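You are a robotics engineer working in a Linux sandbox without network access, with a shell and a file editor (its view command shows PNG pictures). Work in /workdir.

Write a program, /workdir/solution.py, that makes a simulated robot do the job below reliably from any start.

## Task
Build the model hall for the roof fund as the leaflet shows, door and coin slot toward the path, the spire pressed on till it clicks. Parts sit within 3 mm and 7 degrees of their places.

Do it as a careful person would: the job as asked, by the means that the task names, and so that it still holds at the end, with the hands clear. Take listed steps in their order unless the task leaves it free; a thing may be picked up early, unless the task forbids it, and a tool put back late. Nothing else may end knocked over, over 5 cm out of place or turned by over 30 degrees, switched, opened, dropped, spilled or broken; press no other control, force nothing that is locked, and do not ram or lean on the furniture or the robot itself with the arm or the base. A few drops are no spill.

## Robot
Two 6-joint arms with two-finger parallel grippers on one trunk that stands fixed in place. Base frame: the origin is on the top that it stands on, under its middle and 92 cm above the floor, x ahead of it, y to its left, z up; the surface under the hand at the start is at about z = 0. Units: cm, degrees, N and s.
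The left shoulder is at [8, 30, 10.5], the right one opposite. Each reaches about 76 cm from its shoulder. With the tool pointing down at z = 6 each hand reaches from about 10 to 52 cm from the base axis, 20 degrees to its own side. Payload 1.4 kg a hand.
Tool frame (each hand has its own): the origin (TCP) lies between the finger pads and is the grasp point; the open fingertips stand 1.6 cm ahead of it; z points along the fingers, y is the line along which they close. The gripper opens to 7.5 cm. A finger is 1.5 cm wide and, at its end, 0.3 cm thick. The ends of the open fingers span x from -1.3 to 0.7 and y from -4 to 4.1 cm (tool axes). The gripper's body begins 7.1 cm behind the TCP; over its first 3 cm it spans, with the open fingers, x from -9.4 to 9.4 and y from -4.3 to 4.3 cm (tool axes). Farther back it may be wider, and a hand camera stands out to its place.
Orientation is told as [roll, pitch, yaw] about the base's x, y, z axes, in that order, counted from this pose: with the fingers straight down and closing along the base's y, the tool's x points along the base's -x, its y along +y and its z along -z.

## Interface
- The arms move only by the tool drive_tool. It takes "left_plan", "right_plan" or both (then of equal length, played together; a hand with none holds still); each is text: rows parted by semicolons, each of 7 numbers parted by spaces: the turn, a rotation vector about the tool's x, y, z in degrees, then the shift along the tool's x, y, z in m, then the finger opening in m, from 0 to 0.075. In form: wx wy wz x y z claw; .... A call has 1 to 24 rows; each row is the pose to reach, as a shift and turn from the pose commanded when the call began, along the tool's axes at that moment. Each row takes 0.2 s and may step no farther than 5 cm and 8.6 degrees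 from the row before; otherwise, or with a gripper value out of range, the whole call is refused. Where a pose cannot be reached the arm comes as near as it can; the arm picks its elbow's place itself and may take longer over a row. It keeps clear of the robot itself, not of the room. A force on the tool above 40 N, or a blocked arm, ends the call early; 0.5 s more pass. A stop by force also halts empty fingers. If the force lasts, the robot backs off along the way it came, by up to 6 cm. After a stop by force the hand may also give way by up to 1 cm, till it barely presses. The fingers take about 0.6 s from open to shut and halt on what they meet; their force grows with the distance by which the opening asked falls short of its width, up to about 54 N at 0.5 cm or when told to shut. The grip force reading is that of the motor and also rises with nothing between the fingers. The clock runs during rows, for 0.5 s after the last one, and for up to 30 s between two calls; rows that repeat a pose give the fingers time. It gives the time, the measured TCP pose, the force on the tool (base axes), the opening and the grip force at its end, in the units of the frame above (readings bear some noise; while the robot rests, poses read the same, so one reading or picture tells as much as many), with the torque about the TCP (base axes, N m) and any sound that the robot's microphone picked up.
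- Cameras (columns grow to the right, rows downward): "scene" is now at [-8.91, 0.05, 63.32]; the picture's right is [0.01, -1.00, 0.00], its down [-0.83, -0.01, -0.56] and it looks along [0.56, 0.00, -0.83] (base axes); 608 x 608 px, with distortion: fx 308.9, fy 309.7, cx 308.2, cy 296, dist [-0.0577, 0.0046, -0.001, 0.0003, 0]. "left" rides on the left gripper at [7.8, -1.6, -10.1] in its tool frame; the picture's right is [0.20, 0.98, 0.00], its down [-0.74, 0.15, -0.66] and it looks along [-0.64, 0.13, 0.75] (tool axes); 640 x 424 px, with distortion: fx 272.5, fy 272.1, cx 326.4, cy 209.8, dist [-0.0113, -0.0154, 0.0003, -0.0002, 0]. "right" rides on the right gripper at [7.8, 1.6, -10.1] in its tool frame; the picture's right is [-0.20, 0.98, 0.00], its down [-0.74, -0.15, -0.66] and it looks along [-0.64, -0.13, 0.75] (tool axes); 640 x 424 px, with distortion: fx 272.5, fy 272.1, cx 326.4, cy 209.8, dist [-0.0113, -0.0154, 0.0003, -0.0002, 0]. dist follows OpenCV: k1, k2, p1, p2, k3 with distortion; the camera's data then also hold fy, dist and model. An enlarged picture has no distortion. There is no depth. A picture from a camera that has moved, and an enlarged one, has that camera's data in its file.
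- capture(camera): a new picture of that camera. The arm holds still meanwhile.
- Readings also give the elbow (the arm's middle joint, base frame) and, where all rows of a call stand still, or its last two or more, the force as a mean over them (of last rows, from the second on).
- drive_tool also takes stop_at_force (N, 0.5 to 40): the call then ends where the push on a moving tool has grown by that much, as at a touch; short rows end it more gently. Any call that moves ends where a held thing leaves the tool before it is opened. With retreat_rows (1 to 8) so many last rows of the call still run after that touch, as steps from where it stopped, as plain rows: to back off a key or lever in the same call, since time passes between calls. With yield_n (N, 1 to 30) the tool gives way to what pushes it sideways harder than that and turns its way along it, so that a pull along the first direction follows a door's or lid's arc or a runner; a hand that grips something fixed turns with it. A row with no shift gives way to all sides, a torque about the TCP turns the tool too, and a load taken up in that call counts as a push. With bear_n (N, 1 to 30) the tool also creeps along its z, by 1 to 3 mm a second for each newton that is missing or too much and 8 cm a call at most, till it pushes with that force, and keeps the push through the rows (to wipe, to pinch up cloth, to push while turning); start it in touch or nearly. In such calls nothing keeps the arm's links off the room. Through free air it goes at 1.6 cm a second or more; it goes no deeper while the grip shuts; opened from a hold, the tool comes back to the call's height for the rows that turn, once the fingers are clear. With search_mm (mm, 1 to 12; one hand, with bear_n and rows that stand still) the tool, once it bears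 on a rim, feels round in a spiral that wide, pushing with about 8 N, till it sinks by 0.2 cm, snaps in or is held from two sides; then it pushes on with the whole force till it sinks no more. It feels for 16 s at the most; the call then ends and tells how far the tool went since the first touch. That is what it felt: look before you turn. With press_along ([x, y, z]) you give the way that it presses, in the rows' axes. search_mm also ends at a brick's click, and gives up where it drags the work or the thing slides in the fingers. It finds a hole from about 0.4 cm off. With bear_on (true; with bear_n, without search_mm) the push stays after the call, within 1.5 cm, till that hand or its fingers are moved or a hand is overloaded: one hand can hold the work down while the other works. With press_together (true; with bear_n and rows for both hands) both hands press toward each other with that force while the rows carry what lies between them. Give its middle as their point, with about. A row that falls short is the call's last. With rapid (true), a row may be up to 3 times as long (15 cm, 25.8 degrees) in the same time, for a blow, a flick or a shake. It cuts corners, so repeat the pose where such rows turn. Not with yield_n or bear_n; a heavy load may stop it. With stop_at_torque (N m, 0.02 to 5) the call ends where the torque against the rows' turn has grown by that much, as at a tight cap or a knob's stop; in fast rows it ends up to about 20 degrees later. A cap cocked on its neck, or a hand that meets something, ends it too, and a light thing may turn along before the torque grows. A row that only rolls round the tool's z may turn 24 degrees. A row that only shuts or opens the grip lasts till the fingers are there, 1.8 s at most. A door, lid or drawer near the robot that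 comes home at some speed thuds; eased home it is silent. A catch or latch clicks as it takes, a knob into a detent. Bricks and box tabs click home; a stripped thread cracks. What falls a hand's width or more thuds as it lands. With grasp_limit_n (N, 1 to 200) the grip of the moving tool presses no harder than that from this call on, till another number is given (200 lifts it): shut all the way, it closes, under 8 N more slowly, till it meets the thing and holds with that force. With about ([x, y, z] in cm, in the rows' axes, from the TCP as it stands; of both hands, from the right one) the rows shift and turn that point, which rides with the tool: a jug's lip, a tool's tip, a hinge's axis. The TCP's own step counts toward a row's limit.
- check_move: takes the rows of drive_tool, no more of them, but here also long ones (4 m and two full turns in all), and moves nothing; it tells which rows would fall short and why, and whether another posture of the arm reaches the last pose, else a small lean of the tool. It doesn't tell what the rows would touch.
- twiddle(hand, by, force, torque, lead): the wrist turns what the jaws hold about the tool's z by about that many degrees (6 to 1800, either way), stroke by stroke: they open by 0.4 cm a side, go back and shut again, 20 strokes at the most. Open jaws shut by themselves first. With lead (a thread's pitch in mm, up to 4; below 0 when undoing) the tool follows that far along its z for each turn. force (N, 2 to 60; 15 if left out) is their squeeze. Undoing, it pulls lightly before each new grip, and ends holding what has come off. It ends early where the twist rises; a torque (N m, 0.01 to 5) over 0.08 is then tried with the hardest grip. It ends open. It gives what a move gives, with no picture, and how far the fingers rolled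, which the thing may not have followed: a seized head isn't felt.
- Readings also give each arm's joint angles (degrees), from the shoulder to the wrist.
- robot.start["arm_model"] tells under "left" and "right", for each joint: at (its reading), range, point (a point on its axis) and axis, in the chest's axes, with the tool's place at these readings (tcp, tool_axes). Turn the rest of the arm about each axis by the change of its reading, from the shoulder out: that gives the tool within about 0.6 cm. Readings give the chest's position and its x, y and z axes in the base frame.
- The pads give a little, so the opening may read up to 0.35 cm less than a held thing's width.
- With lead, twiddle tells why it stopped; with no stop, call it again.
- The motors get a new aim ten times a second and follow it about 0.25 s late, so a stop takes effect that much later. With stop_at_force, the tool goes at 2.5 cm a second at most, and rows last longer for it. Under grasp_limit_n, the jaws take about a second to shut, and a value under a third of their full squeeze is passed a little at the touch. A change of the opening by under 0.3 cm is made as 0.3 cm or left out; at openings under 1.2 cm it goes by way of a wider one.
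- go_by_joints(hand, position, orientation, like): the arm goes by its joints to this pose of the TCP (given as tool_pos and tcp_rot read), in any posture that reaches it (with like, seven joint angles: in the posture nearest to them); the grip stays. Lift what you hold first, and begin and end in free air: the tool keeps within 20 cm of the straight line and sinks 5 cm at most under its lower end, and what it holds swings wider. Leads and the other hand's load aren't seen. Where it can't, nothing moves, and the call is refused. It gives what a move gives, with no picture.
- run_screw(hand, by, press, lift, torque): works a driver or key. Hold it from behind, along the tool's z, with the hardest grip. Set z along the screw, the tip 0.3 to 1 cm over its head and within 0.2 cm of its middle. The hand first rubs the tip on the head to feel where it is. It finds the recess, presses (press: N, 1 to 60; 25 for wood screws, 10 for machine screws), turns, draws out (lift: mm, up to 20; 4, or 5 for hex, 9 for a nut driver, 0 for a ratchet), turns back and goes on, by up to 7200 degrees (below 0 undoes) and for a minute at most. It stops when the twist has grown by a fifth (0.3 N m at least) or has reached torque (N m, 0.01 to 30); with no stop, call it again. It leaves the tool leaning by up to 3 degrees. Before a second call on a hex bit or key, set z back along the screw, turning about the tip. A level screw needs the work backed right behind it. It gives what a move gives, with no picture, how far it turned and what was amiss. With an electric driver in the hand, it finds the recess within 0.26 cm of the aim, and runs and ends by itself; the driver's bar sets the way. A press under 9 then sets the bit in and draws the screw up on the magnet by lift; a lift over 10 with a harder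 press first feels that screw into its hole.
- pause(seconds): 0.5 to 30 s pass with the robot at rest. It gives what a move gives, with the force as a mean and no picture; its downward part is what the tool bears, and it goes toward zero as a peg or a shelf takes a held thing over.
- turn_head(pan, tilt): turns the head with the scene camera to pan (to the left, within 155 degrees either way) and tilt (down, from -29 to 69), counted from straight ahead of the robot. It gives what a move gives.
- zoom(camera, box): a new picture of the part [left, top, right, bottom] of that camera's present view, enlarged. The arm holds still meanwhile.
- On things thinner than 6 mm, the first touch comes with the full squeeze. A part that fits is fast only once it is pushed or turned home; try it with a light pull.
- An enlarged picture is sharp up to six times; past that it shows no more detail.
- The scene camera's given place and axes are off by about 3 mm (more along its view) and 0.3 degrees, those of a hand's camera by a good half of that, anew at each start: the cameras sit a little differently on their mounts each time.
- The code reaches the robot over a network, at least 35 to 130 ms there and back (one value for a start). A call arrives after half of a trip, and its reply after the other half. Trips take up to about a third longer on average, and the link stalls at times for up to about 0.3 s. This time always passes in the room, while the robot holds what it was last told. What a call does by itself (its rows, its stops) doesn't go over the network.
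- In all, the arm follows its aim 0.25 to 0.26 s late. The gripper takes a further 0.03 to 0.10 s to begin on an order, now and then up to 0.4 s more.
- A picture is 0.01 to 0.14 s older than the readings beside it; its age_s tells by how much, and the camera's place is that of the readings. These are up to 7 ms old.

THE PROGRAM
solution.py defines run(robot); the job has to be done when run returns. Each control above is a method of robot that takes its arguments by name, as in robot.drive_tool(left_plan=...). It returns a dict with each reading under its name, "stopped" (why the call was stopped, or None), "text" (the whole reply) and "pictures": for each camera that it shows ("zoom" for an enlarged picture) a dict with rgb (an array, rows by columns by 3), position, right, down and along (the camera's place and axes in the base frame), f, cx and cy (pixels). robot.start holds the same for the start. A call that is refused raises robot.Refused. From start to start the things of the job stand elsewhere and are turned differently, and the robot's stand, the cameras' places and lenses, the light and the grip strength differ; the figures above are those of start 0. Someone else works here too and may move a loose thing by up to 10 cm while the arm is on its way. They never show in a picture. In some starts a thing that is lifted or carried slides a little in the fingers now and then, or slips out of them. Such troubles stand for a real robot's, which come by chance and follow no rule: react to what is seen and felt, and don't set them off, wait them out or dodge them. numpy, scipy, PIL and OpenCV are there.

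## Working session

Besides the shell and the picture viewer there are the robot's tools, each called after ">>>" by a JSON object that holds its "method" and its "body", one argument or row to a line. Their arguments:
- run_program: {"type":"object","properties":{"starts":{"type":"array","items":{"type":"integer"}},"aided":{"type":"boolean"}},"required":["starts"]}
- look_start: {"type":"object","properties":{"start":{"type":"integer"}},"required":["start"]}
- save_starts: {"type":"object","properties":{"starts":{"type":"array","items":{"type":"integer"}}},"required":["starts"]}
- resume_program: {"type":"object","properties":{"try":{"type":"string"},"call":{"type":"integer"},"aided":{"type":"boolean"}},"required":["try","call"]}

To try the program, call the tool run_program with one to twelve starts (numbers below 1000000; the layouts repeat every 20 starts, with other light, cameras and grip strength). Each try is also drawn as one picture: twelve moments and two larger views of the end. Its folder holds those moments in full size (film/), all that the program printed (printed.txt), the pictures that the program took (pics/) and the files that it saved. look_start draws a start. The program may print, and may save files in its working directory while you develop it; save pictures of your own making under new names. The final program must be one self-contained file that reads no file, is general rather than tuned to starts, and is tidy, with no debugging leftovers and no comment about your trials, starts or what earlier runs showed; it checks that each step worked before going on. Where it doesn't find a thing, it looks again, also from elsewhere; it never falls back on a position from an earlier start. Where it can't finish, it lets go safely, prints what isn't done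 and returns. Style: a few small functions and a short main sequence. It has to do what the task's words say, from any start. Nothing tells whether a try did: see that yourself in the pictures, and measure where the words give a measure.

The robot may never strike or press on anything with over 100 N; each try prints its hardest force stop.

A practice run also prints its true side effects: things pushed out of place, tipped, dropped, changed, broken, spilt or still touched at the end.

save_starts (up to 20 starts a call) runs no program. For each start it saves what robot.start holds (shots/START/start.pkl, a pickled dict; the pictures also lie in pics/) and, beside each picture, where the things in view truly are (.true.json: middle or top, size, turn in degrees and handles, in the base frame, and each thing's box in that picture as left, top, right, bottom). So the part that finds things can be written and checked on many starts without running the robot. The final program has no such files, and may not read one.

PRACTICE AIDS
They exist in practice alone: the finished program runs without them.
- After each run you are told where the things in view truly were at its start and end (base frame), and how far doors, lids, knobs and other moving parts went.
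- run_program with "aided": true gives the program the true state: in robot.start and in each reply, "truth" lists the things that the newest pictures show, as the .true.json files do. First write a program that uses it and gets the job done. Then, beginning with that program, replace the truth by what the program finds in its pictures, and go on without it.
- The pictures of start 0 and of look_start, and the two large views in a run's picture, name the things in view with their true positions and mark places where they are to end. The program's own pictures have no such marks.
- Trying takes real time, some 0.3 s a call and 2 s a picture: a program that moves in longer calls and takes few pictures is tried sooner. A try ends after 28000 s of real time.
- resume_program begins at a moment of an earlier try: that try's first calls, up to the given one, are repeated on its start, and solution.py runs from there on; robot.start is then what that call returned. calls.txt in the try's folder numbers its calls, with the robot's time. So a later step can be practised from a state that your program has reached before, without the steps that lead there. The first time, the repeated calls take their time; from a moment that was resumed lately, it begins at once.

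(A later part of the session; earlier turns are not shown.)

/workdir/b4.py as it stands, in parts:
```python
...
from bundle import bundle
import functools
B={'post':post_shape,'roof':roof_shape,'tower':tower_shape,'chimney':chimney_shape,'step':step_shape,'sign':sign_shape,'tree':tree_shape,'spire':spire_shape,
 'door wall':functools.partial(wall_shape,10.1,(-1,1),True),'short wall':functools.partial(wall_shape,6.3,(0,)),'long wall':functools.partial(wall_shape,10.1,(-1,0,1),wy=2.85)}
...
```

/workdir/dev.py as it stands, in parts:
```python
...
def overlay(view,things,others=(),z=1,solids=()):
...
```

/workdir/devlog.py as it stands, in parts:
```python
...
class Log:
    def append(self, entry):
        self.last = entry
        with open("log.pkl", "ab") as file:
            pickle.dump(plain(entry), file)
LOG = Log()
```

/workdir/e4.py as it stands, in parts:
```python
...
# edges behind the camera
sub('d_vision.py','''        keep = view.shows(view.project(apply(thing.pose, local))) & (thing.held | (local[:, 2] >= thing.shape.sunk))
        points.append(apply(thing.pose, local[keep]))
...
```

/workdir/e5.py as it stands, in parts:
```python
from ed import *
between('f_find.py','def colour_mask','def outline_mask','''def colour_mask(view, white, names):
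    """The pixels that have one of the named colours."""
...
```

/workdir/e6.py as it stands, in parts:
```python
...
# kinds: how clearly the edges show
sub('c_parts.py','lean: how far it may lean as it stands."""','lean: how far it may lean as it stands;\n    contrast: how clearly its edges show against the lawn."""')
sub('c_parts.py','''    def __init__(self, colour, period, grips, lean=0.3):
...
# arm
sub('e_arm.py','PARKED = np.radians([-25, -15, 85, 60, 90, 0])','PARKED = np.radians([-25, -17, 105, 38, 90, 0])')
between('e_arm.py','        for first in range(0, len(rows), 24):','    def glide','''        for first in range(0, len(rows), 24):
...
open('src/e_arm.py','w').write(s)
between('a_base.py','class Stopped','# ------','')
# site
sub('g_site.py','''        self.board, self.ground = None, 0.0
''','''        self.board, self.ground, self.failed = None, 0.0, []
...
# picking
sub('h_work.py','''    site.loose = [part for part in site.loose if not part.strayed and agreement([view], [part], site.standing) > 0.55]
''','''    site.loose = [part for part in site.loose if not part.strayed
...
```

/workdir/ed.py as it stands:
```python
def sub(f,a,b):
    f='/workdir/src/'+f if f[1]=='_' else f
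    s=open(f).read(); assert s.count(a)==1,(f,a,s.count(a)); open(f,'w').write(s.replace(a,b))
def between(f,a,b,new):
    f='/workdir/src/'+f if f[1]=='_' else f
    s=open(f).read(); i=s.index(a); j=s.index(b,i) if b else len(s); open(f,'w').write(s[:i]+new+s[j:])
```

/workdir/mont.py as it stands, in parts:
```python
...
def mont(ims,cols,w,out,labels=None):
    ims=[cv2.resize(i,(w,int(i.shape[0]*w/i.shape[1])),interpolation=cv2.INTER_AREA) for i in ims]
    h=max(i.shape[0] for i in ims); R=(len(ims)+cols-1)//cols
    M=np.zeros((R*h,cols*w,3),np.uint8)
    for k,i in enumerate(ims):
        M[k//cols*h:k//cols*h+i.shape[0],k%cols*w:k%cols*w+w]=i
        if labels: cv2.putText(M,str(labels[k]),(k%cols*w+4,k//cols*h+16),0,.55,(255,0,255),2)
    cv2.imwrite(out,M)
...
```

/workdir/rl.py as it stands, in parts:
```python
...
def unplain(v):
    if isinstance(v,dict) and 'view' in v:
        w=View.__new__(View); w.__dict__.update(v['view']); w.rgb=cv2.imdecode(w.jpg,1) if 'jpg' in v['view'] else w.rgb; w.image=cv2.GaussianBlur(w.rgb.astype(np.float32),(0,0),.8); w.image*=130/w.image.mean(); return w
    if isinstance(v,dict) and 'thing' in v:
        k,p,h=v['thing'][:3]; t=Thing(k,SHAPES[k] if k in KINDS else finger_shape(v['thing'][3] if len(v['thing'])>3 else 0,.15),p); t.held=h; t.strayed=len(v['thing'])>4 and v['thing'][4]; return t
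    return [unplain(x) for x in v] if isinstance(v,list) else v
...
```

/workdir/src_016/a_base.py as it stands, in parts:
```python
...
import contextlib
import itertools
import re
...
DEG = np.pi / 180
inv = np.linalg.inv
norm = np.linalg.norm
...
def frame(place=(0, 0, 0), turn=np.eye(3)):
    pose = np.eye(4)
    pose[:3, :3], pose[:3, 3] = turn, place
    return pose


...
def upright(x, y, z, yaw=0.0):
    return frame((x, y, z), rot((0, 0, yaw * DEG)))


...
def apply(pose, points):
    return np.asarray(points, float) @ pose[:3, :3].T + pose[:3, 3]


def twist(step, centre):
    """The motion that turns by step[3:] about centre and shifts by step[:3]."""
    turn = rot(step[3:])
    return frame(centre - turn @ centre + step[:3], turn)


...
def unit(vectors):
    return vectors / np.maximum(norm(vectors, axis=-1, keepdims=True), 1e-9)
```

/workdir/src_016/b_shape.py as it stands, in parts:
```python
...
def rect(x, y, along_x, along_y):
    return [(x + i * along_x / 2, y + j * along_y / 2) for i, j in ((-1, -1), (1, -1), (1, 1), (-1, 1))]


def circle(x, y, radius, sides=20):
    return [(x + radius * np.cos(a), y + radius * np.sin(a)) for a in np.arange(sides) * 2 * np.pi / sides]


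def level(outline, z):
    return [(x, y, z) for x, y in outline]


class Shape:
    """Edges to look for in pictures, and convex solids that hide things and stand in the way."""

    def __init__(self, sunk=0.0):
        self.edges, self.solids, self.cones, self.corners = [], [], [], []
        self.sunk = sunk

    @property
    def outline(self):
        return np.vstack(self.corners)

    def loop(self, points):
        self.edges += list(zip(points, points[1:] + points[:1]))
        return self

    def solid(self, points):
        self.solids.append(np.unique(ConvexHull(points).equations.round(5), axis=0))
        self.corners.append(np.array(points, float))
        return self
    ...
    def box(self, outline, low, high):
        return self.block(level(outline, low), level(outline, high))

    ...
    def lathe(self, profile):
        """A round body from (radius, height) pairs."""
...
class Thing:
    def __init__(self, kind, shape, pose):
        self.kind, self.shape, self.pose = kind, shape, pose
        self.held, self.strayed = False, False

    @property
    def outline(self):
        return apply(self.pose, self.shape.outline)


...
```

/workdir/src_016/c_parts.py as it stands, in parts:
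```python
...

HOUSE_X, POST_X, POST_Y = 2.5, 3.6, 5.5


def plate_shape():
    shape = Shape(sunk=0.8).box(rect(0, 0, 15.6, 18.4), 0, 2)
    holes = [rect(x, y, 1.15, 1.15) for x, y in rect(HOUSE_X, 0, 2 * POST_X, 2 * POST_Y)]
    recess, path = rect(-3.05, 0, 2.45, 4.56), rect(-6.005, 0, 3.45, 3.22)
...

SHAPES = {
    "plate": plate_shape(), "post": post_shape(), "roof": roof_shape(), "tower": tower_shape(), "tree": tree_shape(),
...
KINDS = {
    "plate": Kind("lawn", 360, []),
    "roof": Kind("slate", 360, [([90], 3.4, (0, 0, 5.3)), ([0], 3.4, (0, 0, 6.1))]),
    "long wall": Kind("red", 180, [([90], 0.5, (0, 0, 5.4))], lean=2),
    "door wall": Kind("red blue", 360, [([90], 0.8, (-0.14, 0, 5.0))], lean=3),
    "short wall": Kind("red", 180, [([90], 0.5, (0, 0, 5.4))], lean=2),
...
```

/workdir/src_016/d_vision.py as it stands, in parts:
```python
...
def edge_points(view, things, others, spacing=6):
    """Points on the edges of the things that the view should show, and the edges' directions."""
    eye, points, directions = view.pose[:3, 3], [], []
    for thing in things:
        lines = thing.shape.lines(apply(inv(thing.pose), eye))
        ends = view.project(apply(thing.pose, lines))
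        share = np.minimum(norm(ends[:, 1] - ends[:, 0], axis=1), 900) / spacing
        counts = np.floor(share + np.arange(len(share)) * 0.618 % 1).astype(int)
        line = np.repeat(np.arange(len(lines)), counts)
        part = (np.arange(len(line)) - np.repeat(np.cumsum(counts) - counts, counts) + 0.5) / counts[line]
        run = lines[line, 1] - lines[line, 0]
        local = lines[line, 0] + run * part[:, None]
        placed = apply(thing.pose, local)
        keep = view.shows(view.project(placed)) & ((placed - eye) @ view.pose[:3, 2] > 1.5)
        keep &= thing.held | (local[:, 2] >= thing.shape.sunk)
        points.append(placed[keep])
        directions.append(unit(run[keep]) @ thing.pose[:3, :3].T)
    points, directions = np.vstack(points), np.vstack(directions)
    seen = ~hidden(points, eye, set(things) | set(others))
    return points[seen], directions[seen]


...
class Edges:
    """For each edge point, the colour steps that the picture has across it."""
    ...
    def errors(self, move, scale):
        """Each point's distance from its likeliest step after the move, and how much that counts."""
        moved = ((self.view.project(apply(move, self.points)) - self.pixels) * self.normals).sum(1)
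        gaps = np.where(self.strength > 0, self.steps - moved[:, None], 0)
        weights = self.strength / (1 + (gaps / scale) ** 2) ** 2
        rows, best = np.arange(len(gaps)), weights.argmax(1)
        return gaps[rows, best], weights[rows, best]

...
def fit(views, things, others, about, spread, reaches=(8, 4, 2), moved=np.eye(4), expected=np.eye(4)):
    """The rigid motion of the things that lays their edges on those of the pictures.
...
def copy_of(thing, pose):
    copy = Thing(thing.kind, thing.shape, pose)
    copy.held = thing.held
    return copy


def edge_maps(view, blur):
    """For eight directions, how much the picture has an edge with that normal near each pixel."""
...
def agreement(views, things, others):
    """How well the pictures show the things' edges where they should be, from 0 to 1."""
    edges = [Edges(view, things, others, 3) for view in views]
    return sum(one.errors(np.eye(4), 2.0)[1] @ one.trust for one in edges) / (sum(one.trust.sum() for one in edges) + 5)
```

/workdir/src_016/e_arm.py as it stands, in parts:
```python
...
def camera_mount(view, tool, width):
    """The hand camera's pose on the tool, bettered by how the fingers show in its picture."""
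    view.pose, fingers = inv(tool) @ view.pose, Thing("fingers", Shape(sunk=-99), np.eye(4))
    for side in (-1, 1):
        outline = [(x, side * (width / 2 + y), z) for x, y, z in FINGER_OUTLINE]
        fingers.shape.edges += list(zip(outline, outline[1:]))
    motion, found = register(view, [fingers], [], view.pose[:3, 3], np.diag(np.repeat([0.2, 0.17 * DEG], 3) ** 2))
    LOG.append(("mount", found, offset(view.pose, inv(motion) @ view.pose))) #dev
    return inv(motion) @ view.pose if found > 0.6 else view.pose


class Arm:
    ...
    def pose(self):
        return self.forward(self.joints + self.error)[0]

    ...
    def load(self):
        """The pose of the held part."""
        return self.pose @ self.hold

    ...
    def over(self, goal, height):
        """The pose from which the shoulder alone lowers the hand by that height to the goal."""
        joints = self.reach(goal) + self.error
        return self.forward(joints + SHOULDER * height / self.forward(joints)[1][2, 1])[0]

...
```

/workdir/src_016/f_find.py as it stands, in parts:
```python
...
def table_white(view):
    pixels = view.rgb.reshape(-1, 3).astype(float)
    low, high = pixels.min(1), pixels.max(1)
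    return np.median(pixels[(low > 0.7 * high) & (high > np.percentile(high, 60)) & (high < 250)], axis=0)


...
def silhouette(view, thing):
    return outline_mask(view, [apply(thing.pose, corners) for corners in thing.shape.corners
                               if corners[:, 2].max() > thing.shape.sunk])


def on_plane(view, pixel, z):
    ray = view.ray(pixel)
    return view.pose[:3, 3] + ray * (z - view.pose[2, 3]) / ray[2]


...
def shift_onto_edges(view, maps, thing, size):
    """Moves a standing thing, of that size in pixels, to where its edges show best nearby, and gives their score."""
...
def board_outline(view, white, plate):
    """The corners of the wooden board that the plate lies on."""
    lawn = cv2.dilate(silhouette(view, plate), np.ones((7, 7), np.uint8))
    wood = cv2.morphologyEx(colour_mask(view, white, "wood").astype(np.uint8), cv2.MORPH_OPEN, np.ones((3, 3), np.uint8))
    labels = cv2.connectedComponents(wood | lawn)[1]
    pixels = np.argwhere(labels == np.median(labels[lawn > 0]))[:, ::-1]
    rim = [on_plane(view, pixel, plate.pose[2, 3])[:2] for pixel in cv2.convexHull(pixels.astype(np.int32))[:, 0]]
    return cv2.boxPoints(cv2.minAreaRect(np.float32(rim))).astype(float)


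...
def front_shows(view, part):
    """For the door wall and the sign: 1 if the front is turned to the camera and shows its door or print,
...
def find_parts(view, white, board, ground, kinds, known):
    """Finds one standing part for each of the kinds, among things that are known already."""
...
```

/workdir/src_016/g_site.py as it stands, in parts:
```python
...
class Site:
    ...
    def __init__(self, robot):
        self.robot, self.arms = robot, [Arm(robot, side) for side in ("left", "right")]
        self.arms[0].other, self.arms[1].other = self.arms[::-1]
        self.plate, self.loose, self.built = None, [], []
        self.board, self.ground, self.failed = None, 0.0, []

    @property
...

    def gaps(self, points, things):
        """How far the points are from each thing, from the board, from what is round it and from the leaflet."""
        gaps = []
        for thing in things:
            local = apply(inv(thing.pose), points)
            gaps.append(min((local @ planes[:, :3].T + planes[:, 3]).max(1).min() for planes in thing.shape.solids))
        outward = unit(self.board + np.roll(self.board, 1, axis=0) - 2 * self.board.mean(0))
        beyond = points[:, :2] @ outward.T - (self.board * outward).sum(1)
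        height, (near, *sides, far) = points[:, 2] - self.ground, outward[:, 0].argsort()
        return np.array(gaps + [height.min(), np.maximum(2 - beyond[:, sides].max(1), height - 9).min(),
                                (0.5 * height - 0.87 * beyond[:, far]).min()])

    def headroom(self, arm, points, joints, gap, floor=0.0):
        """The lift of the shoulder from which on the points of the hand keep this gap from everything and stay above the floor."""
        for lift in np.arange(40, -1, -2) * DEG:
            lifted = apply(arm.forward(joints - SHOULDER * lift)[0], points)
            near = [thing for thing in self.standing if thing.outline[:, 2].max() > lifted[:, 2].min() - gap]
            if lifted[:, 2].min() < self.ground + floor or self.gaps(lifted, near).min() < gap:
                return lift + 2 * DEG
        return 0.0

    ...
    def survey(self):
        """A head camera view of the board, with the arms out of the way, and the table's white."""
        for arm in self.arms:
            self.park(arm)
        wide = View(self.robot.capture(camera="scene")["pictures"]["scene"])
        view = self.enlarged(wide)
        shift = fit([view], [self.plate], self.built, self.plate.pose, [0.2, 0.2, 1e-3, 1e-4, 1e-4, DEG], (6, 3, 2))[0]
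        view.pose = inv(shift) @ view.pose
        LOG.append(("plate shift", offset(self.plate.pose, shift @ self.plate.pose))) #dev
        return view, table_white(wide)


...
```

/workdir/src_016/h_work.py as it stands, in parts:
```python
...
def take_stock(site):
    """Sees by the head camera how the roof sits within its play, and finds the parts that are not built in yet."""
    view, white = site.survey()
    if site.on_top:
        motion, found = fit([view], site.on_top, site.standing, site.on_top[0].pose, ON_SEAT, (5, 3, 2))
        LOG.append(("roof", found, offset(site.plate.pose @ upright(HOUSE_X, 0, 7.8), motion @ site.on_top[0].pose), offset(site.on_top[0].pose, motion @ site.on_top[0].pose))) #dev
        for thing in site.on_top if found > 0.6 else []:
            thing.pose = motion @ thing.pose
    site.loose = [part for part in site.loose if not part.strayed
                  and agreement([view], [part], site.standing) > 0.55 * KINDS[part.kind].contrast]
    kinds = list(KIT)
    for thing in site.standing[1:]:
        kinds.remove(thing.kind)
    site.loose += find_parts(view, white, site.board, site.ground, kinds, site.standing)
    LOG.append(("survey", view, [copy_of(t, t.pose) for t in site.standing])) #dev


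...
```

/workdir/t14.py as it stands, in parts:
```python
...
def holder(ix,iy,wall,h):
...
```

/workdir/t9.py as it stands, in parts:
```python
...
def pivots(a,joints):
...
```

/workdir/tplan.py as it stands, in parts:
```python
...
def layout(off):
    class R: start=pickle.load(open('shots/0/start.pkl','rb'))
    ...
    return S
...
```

View /workdir/pics/m.png

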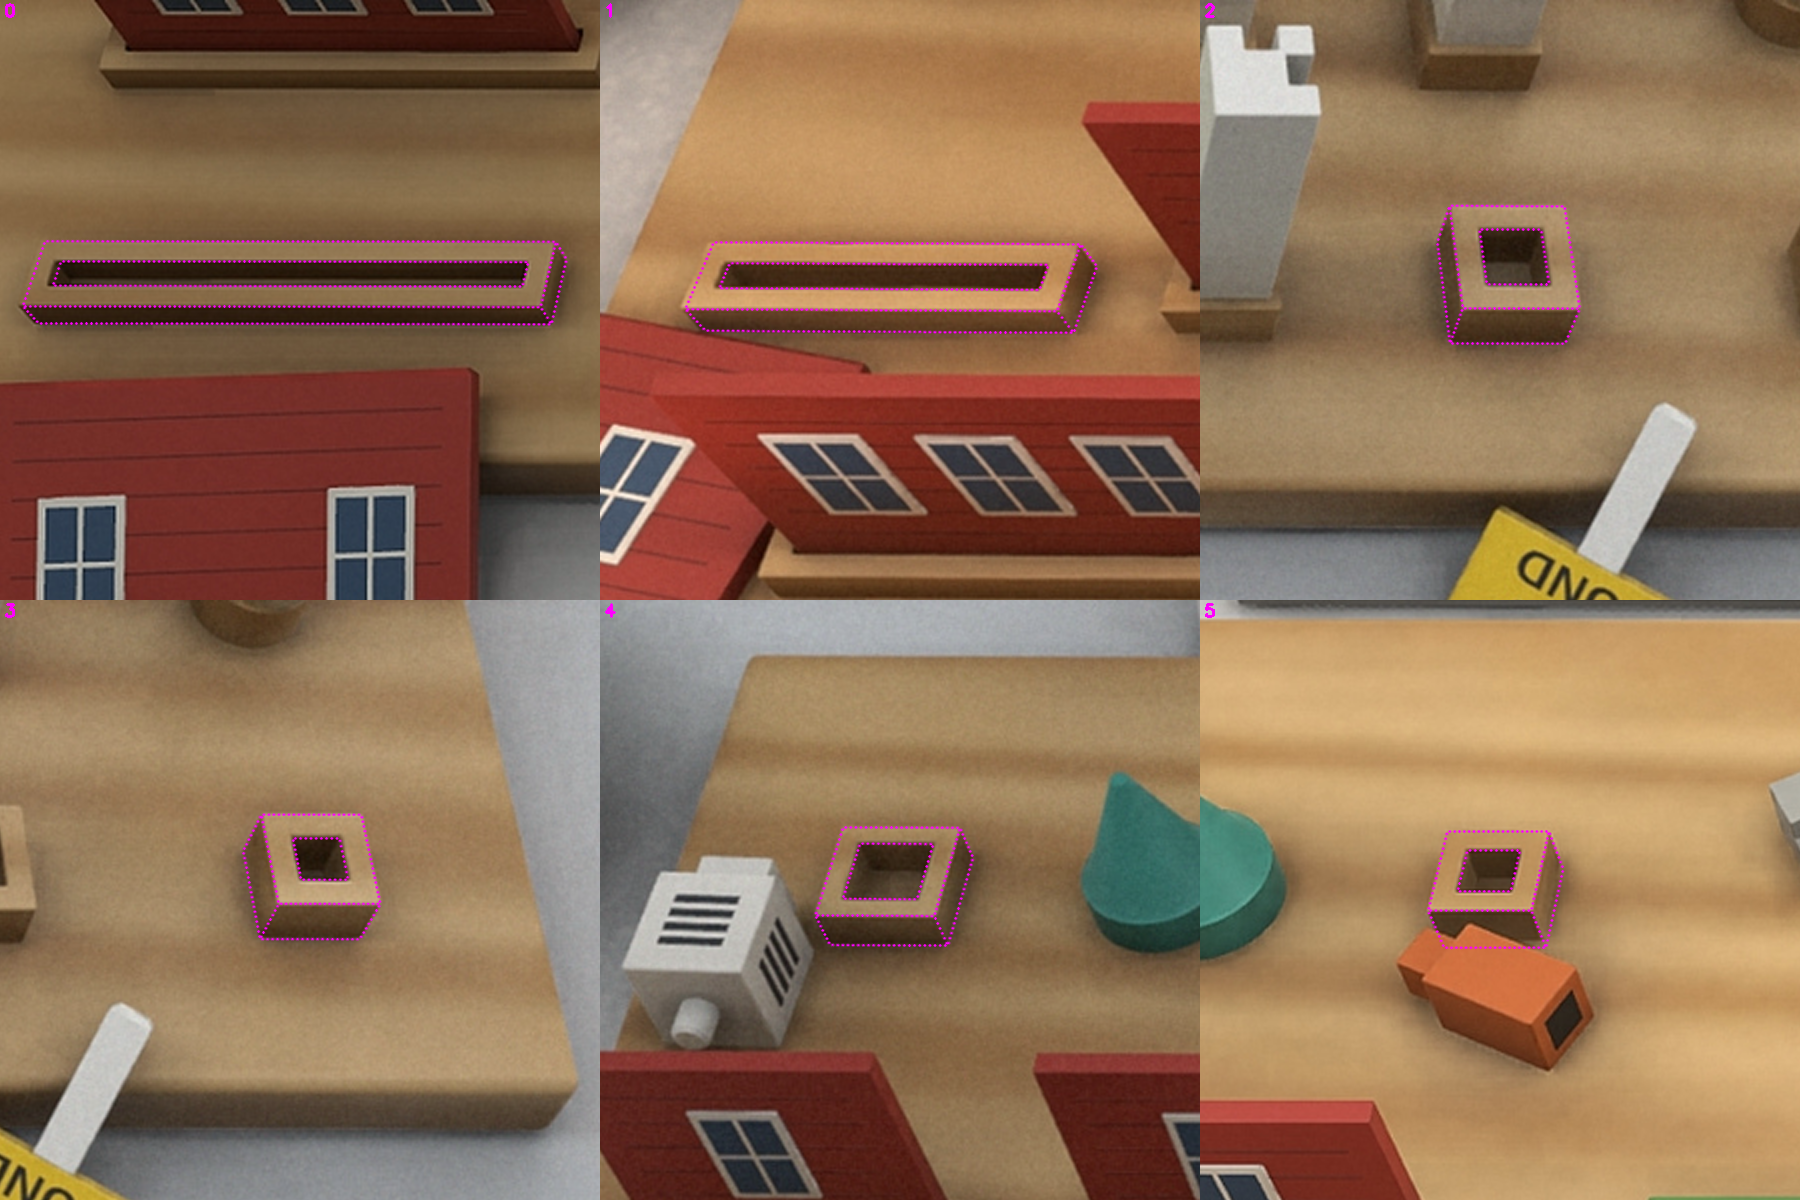

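```bash
cd /workdir && cp -r src src_017 && python3 - <<'E'
from ed import *
sub('b_shape.py','''        self.held, self.strayed = False, False

    @property
    def outline(self):
        return apply(self.pose, self.shape.outline)
''','''        self.held, self.strayed, self.sunk = False, False, shape.sunk

    @property
    def outline(self):
        return apply(self.pose, self.shape.outline)

    @property
    def middle(self):
        return apply(self.pose, self.shape.middle)

    @property
    def fallen(self):
        return self.pose[2, 2] < np.cos(10 * DEG)

    def heights(self, points):
        """How high points of the shape are over the side that is down."""
        up = np.round(self.pose[2, :3])
        return points @ up - (self.shape.outline @ up).min()
''')
sub('b_shape.py','''    @property
    def outline(self):
        return np.vstack(self.corners)
''','''    @functools.cached_property
    def outline(self):
        return np.vstack(self.corners)

    @functools.cached_property
    def middle(self):
        return (self.outline.min(0) + self.outline.max(0)) / 2

    @functools.cached_property
    def filling(self):
        """Points all through the solids."""
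        axes = [np.linspace(low, high, int((high - low) / 0.45) + 2) for low, high in zip(self.outline.min(0), self.outline.max(0))]
        grid = np.array(list(itertools.product(*axes)))
        return np.vstack([self.outline, grid[self.distances(grid) < 0.05]])

    def distances(self, points):
        """About how far the points are outside the solids."""
        return np.min([(points @ planes[:, :3].T + planes[:, 3]).max(1) for planes in self.solids], axis=0)
''')
sub('a_base.py','import itertools','import functools\nimport itertools')
sub('d_vision.py','''        keep &= thing.held | (local[:, 2] >= thing.shape.sunk)
''','''        if thing.sunk and not thing.held:
            keep &= thing.heights(local) >= thing.sunk
''')
sub('d_vision.py','''    copy.held = thing.held
''','''    copy.held, copy.sunk = thing.held, thing.sunk
''')
sub('e_arm.py','Shape(sunk=-99)','Shape()')
sub('f_find.py','if corners[:, 2].max() > thing.shape.sunk])','if thing.heights(corners).max() > thing.sunk])')
sub('f_find.py','''    rim = [on_plane(view, pixel, plate.pose[2, 3])[:2] for pixel in cv2.convexHull(pixels.astype(np.int32))[:, 0]]
    return cv2.boxPoints(cv2.minAreaRect(np.float32(rim))).astype(float)''','''    top, foot = (np.float32([on_plane(view, pixel, plate.pose[2, 3] - depth)[:2] for pixel in cv2.convexHull(pixels.astype(np.int32))[:, 0]])
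                 for depth in (0, BOARD))
    return cv2.boxPoints(cv2.minAreaRect(cv2.intersectConvexConvex(top, foot)[1])).astype(float)''')
sub('c_parts.py','''HOUSE_X, POST_X, POST_Y = 2.5, 3.6, 5.5
''','''HOUSE_X, POST_X, POST_Y = 2.5, 3.6, 5.5
BOARD = 2.0  # the thickness of the board that the kit stands on
# the slots of the holders that the parts come in: along x, along y, and deep
SLOTS = {"post": (1.15, 1.15, 1.4), "short wall": (0.6, 6.4, 0.8), "long wall": (0.6, 10.2, 0.8), "door wall": (0.6, 10.2, 0.8),
         "tower": (1.67, 1.67, 1.0), "chimney": (1.07, 1.07, 1.0), "sign": (0.87, 0.87, 1.4), "tree": (0.87, 0.87, 1.4)}
''')
sub('c_parts.py','''SHAPES = {''','''def holder_shape(kind):
    x, y, depth = SLOTS[kind]
    inner, outer = (circle(0, 0, x / 2 + wall) if kind == "tree" else rect(0, 0, x + 2 * wall, y + 2 * wall) for wall in (0, 0.5))
    shape = Shape().loop(level(inner, depth))
    return shape.lathe([(x / 2 + 0.5, 0), (x / 2 + 0.5, depth)]) if kind == "tree" else shape.box(outer, 0, depth)


SHAPES = {''')
E
cat > t15.py <<'E'
from rl import *
for s in (0,1,4,9,11):
    L=load(f'017_start{s}'); e=unplain([e for e in L if e[0]=='wide'][0]); sv=unplain([e for e in L if e[0]=='survey'][0]); old=[e for e in L if e[0]=='wide'][1][6]
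    b=board_outline(e[2],table_white(e[2]),sv[2][0]); P=sv[2][0].pose
    print(s,(b-P[:2,3]).round(1).ravel(),(old-P[:2,3]).round(1).ravel())
    if s==0:
        t=Thing('b',Shape().box(b.tolist(),P[2,3]-2,P[2,3]),np.eye(4))
        im=overlay(sv[1],[t],[],1); cv2.imwrite('pics/m.png',im)
E
python3 t15.py
```

```text
0 [ -8.9 -31.3  24.2 -31.4  24.3  31.3  -8.8  31.4] [-10.2 -31.1  23.7 -31.3  24.2  31.1  -9.7  31.3]
1 [ -8.7  31.4  -8.7 -31.2  24.1 -31.2  24.1  31.4] [ -9.8  31.3  -9.7 -31.1  23.8 -31.1  23.8  31.3]
4 [ -8.9  31.4  -8.9 -31.3  24.1 -31.3  24.   31.4] [ -9.9 -31.3  23.9 -31.4  24.   31.3  -9.8  31.3]
9 [ -9.   31.3  -8.8 -31.5  24.6 -31.4  24.4  31.4] [ -9.6  31.8  -9.4 -31.7  25.2 -31.6  25.   31.9]
11 [ -9.1 -31.4  24.2 -31.6  24.4  31.3  -8.9  31.4] [ -9.9 -31.4  24.2 -31.5  24.4  31.3  -9.7  31.4]
```

View /workdir/pics/m.png

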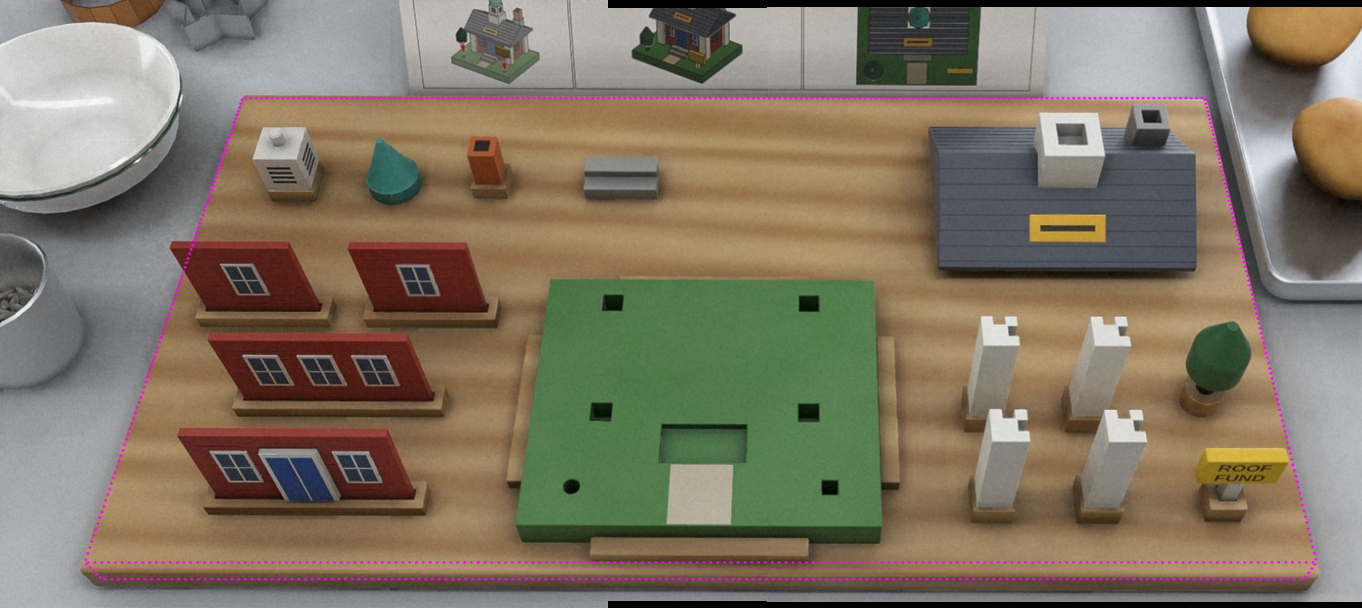

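```bash
cd /workdir && python3 - <<'E'
from ed import *
sub('f_find.py','for depth in (0, BOARD))','for depth in (0, BOARD / 2))')
sub('g_site.py','''        self.plate, self.loose, self.built = None, [], []
        self.board, self.ground, self.failed = None, 0.0, []
''','''        self.plate, self.loose, self.built, self.holders = None, [], [], []
        self.board, self.ground, self.first_view, self.failed = None, 0.0, None, []
        self.pillars = [Thing("robot", Shape().lathe([(5.5, 0), (5.5, height)]), upright(*place[:2], 0))
                        for place, height in (((0, 0), 40), (self.arms[0].pivots[0], 12), (self.arms[1].pivots[0], 12))]
''')
between('g_site.py','    def gaps(','    def headroom','''    def beyond(self, points):
        """How far the points are beyond the board's near edge, its two sides and its far edge."""
        outward = unit(self.board + np.roll(self.board, 1, axis=0) - 2 * self.board.mean(0))
        return (points[:, :2] @ outward.T - (self.board * outward).sum(1))[:, outward[:, 0].argsort()]

    def floor_gap(self, points):
        """How far the points are from the counter, the board and the holders."""
        height = points[:, 2] - self.ground
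        floor = np.minimum(np.maximum(self.beyond(points).max(1), height), height + BOARD)
        return min([floor.min()] + [holder.gap(points) for holder in self.holders if height.min() < 3])

    def gaps(self, points, things):
        """How far the points are from each thing, from the robot, from the leaflet, from what stands beside the board
        (there is room only round a part that has rolled there), and from the floor, which they may graze."""
        beyond, height = self.beyond(points), points[:, 2] - self.ground
        rolled = [part.middle for part in self.loose if part.fallen and not part.held]
        clutter = np.min([norm((points - place)[:, :2], axis=1) - 8 for place in rolled] + [np.full(len(points), 9)], axis=0)
        return np.array([thing.gap(points) for thing in things + self.pillars] + [
            (0.5 * height - 0.87 * beyond[:, 3]).min(), np.maximum(2 - beyond[:, 1:3].max(1), height - clutter).min(),
            self.floor_gap(points) + 0.3 * bool(rolled)])

''')
sub('b_shape.py','''    def heights(self''','''    def gap(self, points):
        """About how far the nearest of the points is from the thing, up to 4 cm."""
        near = points[((points > self.outline.min(0) - 4) & (points < self.outline.max(0) + 4)).all(1)]
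        return self.shape.distances(apply(inv(self.pose), near)).min(initial=4)

    def heights(self''')
sub('g_site.py','''        LOG.append(("plate shift"''','''        wide.pose, self.first_view = view.pose, self.first_view or wide
        LOG.append(("plate shift"''')
sub('g_site.py','''        """A head camera view of the board, with the arms out of the way, and the table's white."""''','''        """An enlarged head camera view of the board, with the arms out of the way, and the wide view."""''')
sub('g_site.py','return view, table_white(wide)','return view, wide')
sub('h_work.py','view, white = site.survey()','view, wide = site.survey()')
sub('h_work.py','find_parts(view, white, site.board','find_parts(view, table_white(wide), site.board')
open('src/g_tfall.py','w').write('''

# ---------------------------------------------------------------- finding a part that has fallen over

ANY_WAY = np.repeat([0.5, 10 * DEG], 3)


def turned_about(thing, vector):
    """A copy of the thing, turned about its middle by a rotation vector in its own axes."""
    return copy_of(thing, thing.pose @ twist(np.r_[0, 0, 0, vector], thing.shape.middle))


def explains(view, thing, others):
    """The length of edges (cm) that the thing accounts for in the view, less those that it lacks there."""
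    edges = Edges(view, [thing], others, 3)
    found = np.minimum(2 * edges.errors(np.eye(4), 1.5)[1], 1)
    return (2 * found - 0.8) @ edges.trust * 6 * norm(thing.middle - view.pose[:3, 3]) / view.f


def lay_down(site, view, thing):
    """Moves the thing along the line of sight to where it rests on what is there."""
    eye, others = view.pose[:3, 3], [other for other in site.standing if other is not thing]
    ray = unit(thing.middle - eye)
    thing.pose = frame(ray * (site.ground + 12 - thing.middle[2]) / ray[2]) @ thing.pose
    for _ in range(12):
        points = apply(thing.pose, thing.shape.filling)
        thing.pose = frame(ray * min([site.floor_gap(points)] + [other.gap(points) + 0.3 * (other in site.loose) for other in others])) @ thing.pose


def lying_guesses(view, kind, middle, others):
    """The poses of a part near the point middle that lay its edges best on those of the view that the others leave over."""
    random, shape, maps = np.random.default_rng(0), SHAPES[kind], edge_maps(view, 2.5)
    for other in others[1:]:
        maps *= 1 - cv2.dilate(silhouette(view, other), np.ones((5, 5), np.uint8))
    seed = Thing(kind, shape, frame(middle - shape.middle))
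    seed.sunk, scale = 0, view.f / norm(middle - view.pose[:3, 3])
    size = scale * np.ptp(shape.outline, axis=0).max() / 2

    def score(thing):
        return shift_onto_edges(view, maps, thing, size) * np.sqrt(silhouette(view, thing).sum() / scale ** 2) ** 0.5

    guesses = [turned_about(seed, vector) for vector in Rotation.random(900, random_state=0).as_rotvec()]
    for keep, stray in ((25, 9 * DEG), (10, 4 * DEG)):
        guesses = [max((turned_about(guess, vector) for vector in random.normal(0, stray, (12, 3)) * (np.arange(12) > 0)[:, None]), key=score)
                   for guess in sorted(guesses, key=lambda guess: -score(guess))[:keep]]
    return guesses


def fit_lying(view, thing, others, reaches):
    about = frame(thing.middle, view.pose[:3, :3])
    thing.pose = fit([view], [thing], others, about, ANY_WAY, reaches)[0] @ thing.pose
    return thing


def find_lying(site, view, kind, pixel):
    """The part of that kind that lies about this pixel of the view, in whatever way, and how well it fits."""
    others = site.standing + site.holders
    guesses = lying_guesses(view, kind, on_plane(view, pixel, site.ground), site.standing)
    for guess in guesses:
        lay_down(site, view, fit_lying(view, guess, others, (8, 5, 3)))
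    merit = lambda thing: explains(view, thing, others) * (1 + (thing.kind in ("door wall", "sign")) * front_shows(view, thing) / 2)
    best = max((fit_lying(view, guess, others, (4, 2)) for guess in guesses), key=merit)
    spins = range(0, KINDS[kind].period, 90 if kind == "post" else 180)
    alike = [turned_about(turned_about(best, (0, 0, spin * DEG)), (0, flip, 0)) for spin in spins for flip in (0, np.pi)]
    best = max((fit_lying(view, guess, others, (8, 4, 2)) for guess in alike), key=merit)
    for _ in range(2):
        lay_down(site, view, fit_lying(view, best, others, (3, 2)))
    return agreement([view], [best], others), best
''')
E
cat > t16.py <<'E'
from rl import *
from tplan import layout
D=pickle.load(open('drops.pkl','rb')); first=pickle.load(open('first.pkl','rb'))
def state(i):
    s,prev,e=D[i]; e=unplain(e); S=layout(np.array((0,0)))
    S.plate=e[5][0]; S.built=[S.plate]; S.loose=e[5][1:]; S.ground=S.plate.pose[2,3]
    S.board=board_outline(e[2],table_white(e[2]),S.plate)
    S.holders=[Thing('holder',holder_shape(k),upright(*P[:3,3],np.arctan2(P[1,0],P[0,0])/DEG)) for k,P in first[s] if k in SLOTS]
    return S,str(e[1]),e[3]
if __name__=='__main__':
  ims=[]; idx=eval(sys.argv[1]); R={}
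  for i in idx:
    S,kind,v=state(i); t=time.time()
    sc,p=find_lying(S,v,kind,v.size/2); R[i]=p.pose
    print(i,kind,'%.2f'%sc,'%.1f'%explains(v,p,S.standing+S.holders),(p.middle-(0,0,S.ground)).round(1),'up',p.pose[2,:3].round(2),'%.0fs'%(time.time()-t),flush=True)
    ims.append(overlay(v,[p],S.standing+S.holders,1)[104:504,104:504])
  mont(ims,5,380,sys.argv[2],idx); pickle.dump(R,open(sys.argv[2][:-3]+'pkl','wb'))
E
export OMP_NUM_THREADS=1 OPENBLAS_NUM_THREADS=1
(timeout 560 python3 t16.py "[0,8,15,23,31,38,46,54,1,9,16,24,32,39,47]" pics/d0.png > o1.txt 2>&1 &) ; timeout 560 python3 t16.py "[6,13,21,36,52,3,10,49,4,11,35,58,22,30,7]" pics/d1.png; sleep 15; cat o1.txt
```

```text
6 sign 0.91 27.5 [ 19.1 -16.6  -0.3] up [-0.86 -0.   -0.5 ] 2s
13 sign 0.39 6.1 [ 21.6 -27.9   8.7] up [-0.9   0.01 -0.43] 2s
21 sign 0.77 30.1 [ 12.4 -23.2  -1.6] up [-1.  0.  0.] 2s
36 sign 0.65 21.1 [ 19.5 -22.7   0.8] up [-0.63  0.49 -0.6 ] 2s
52 sign 0.59 16.7 [ 11.  -18.8  -1.5] up [-1.    0.01 -0.03] 2s
3 chimney 0.77 19.8 [44.2 18.   1.3] up [ 0.   -0.96 -0.27] 1s
10 chimney 0.85 21.8 [42.3  9.1  0.8] up [-0.   -1.   -0.01] 1s
49 chimney 0.87 24.1 [37.8 24.   0.8] up [-0.01 -1.   -0.02] 1s
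4 tower 0.62 27.7 [40.  32.1  5.2] up [-0.01  1.    0.03] 3s
11 tower 0.46 8.6 [35.2 18.2  7.5] up [-0.65  0.43  0.62] 3s
35 tower 0.54 22.2 [38.2 27.7  6.6] up [ 0.06  1.   -0.06] 3s
58 tower 0.58 23.9 [40.7 34.6  4.6] up [-1.    0.01  0.03] 3s
22 tree 0.49 7.5 [ 33.2 -29.6   1.6] up [-0.1   0.17  0.98] 2s
30 tree 0.69 17.0 [ 36.1 -23.5   0.6] up [-0.89  0.45  0.07] 2s
7 tree 0.50 6.7 [ 29.2 -22.    4.8] up [-0.27  0.25  0.93] 2s
0 post 0.72 23.4 [13.6 -6.7 -1.1] up [-0.    1.   -0.01] 3s
8 post 0.61 22.9 [ 23.1 -22.5   5.5] up [0.09 0.42 0.9 ] 3s
15 post 0.60 23.5 [ 21.9 -12.2   4.9] up [ 0.42 -0.2   0.88] 3s
23 post 0.70 33.1 [15.  -3.8 -0.1] up [-0.93  0.12  0.34] 3s
31 post 0.55 15.7 [ 24.4 -18.5   6.9] up [-0.9   0.44  0.02] 3s
38 post 0.54 16.2 [ 23.7 -18.6   5.1] up [-0.33  0.69  0.64] 3s
46 post 0.47 12.5 [ 8.9 -3.  -0.6] up [-0.98 -0.    0.19] 3s
54 post 0.82 43.5 [ 12.6 -12.    0.4] up [-0.92 -0.28  0.27] 3s
1 door wall 0.39 13.2 [24.5 25.1  1.2] up [ 1.    0.02 -0.05] 4s
9 door wall 0.83 34.7 [20.9 14.2  0.7] up [ 0.96 -0.   -0.27] 4s
16 long wall 0.44 16.4 [25.1 22.   6. ] up [-0.99  0.05  0.12] 3s
24 door wall 0.89 67.4 [18.3 30.5 -0.3] up [ 0.87  0.   -0.49] 3s
32 long wall 0.74 16.8 [29.  22.6  5.3] up [-0.51 -0.77 -0.39] 4s
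```

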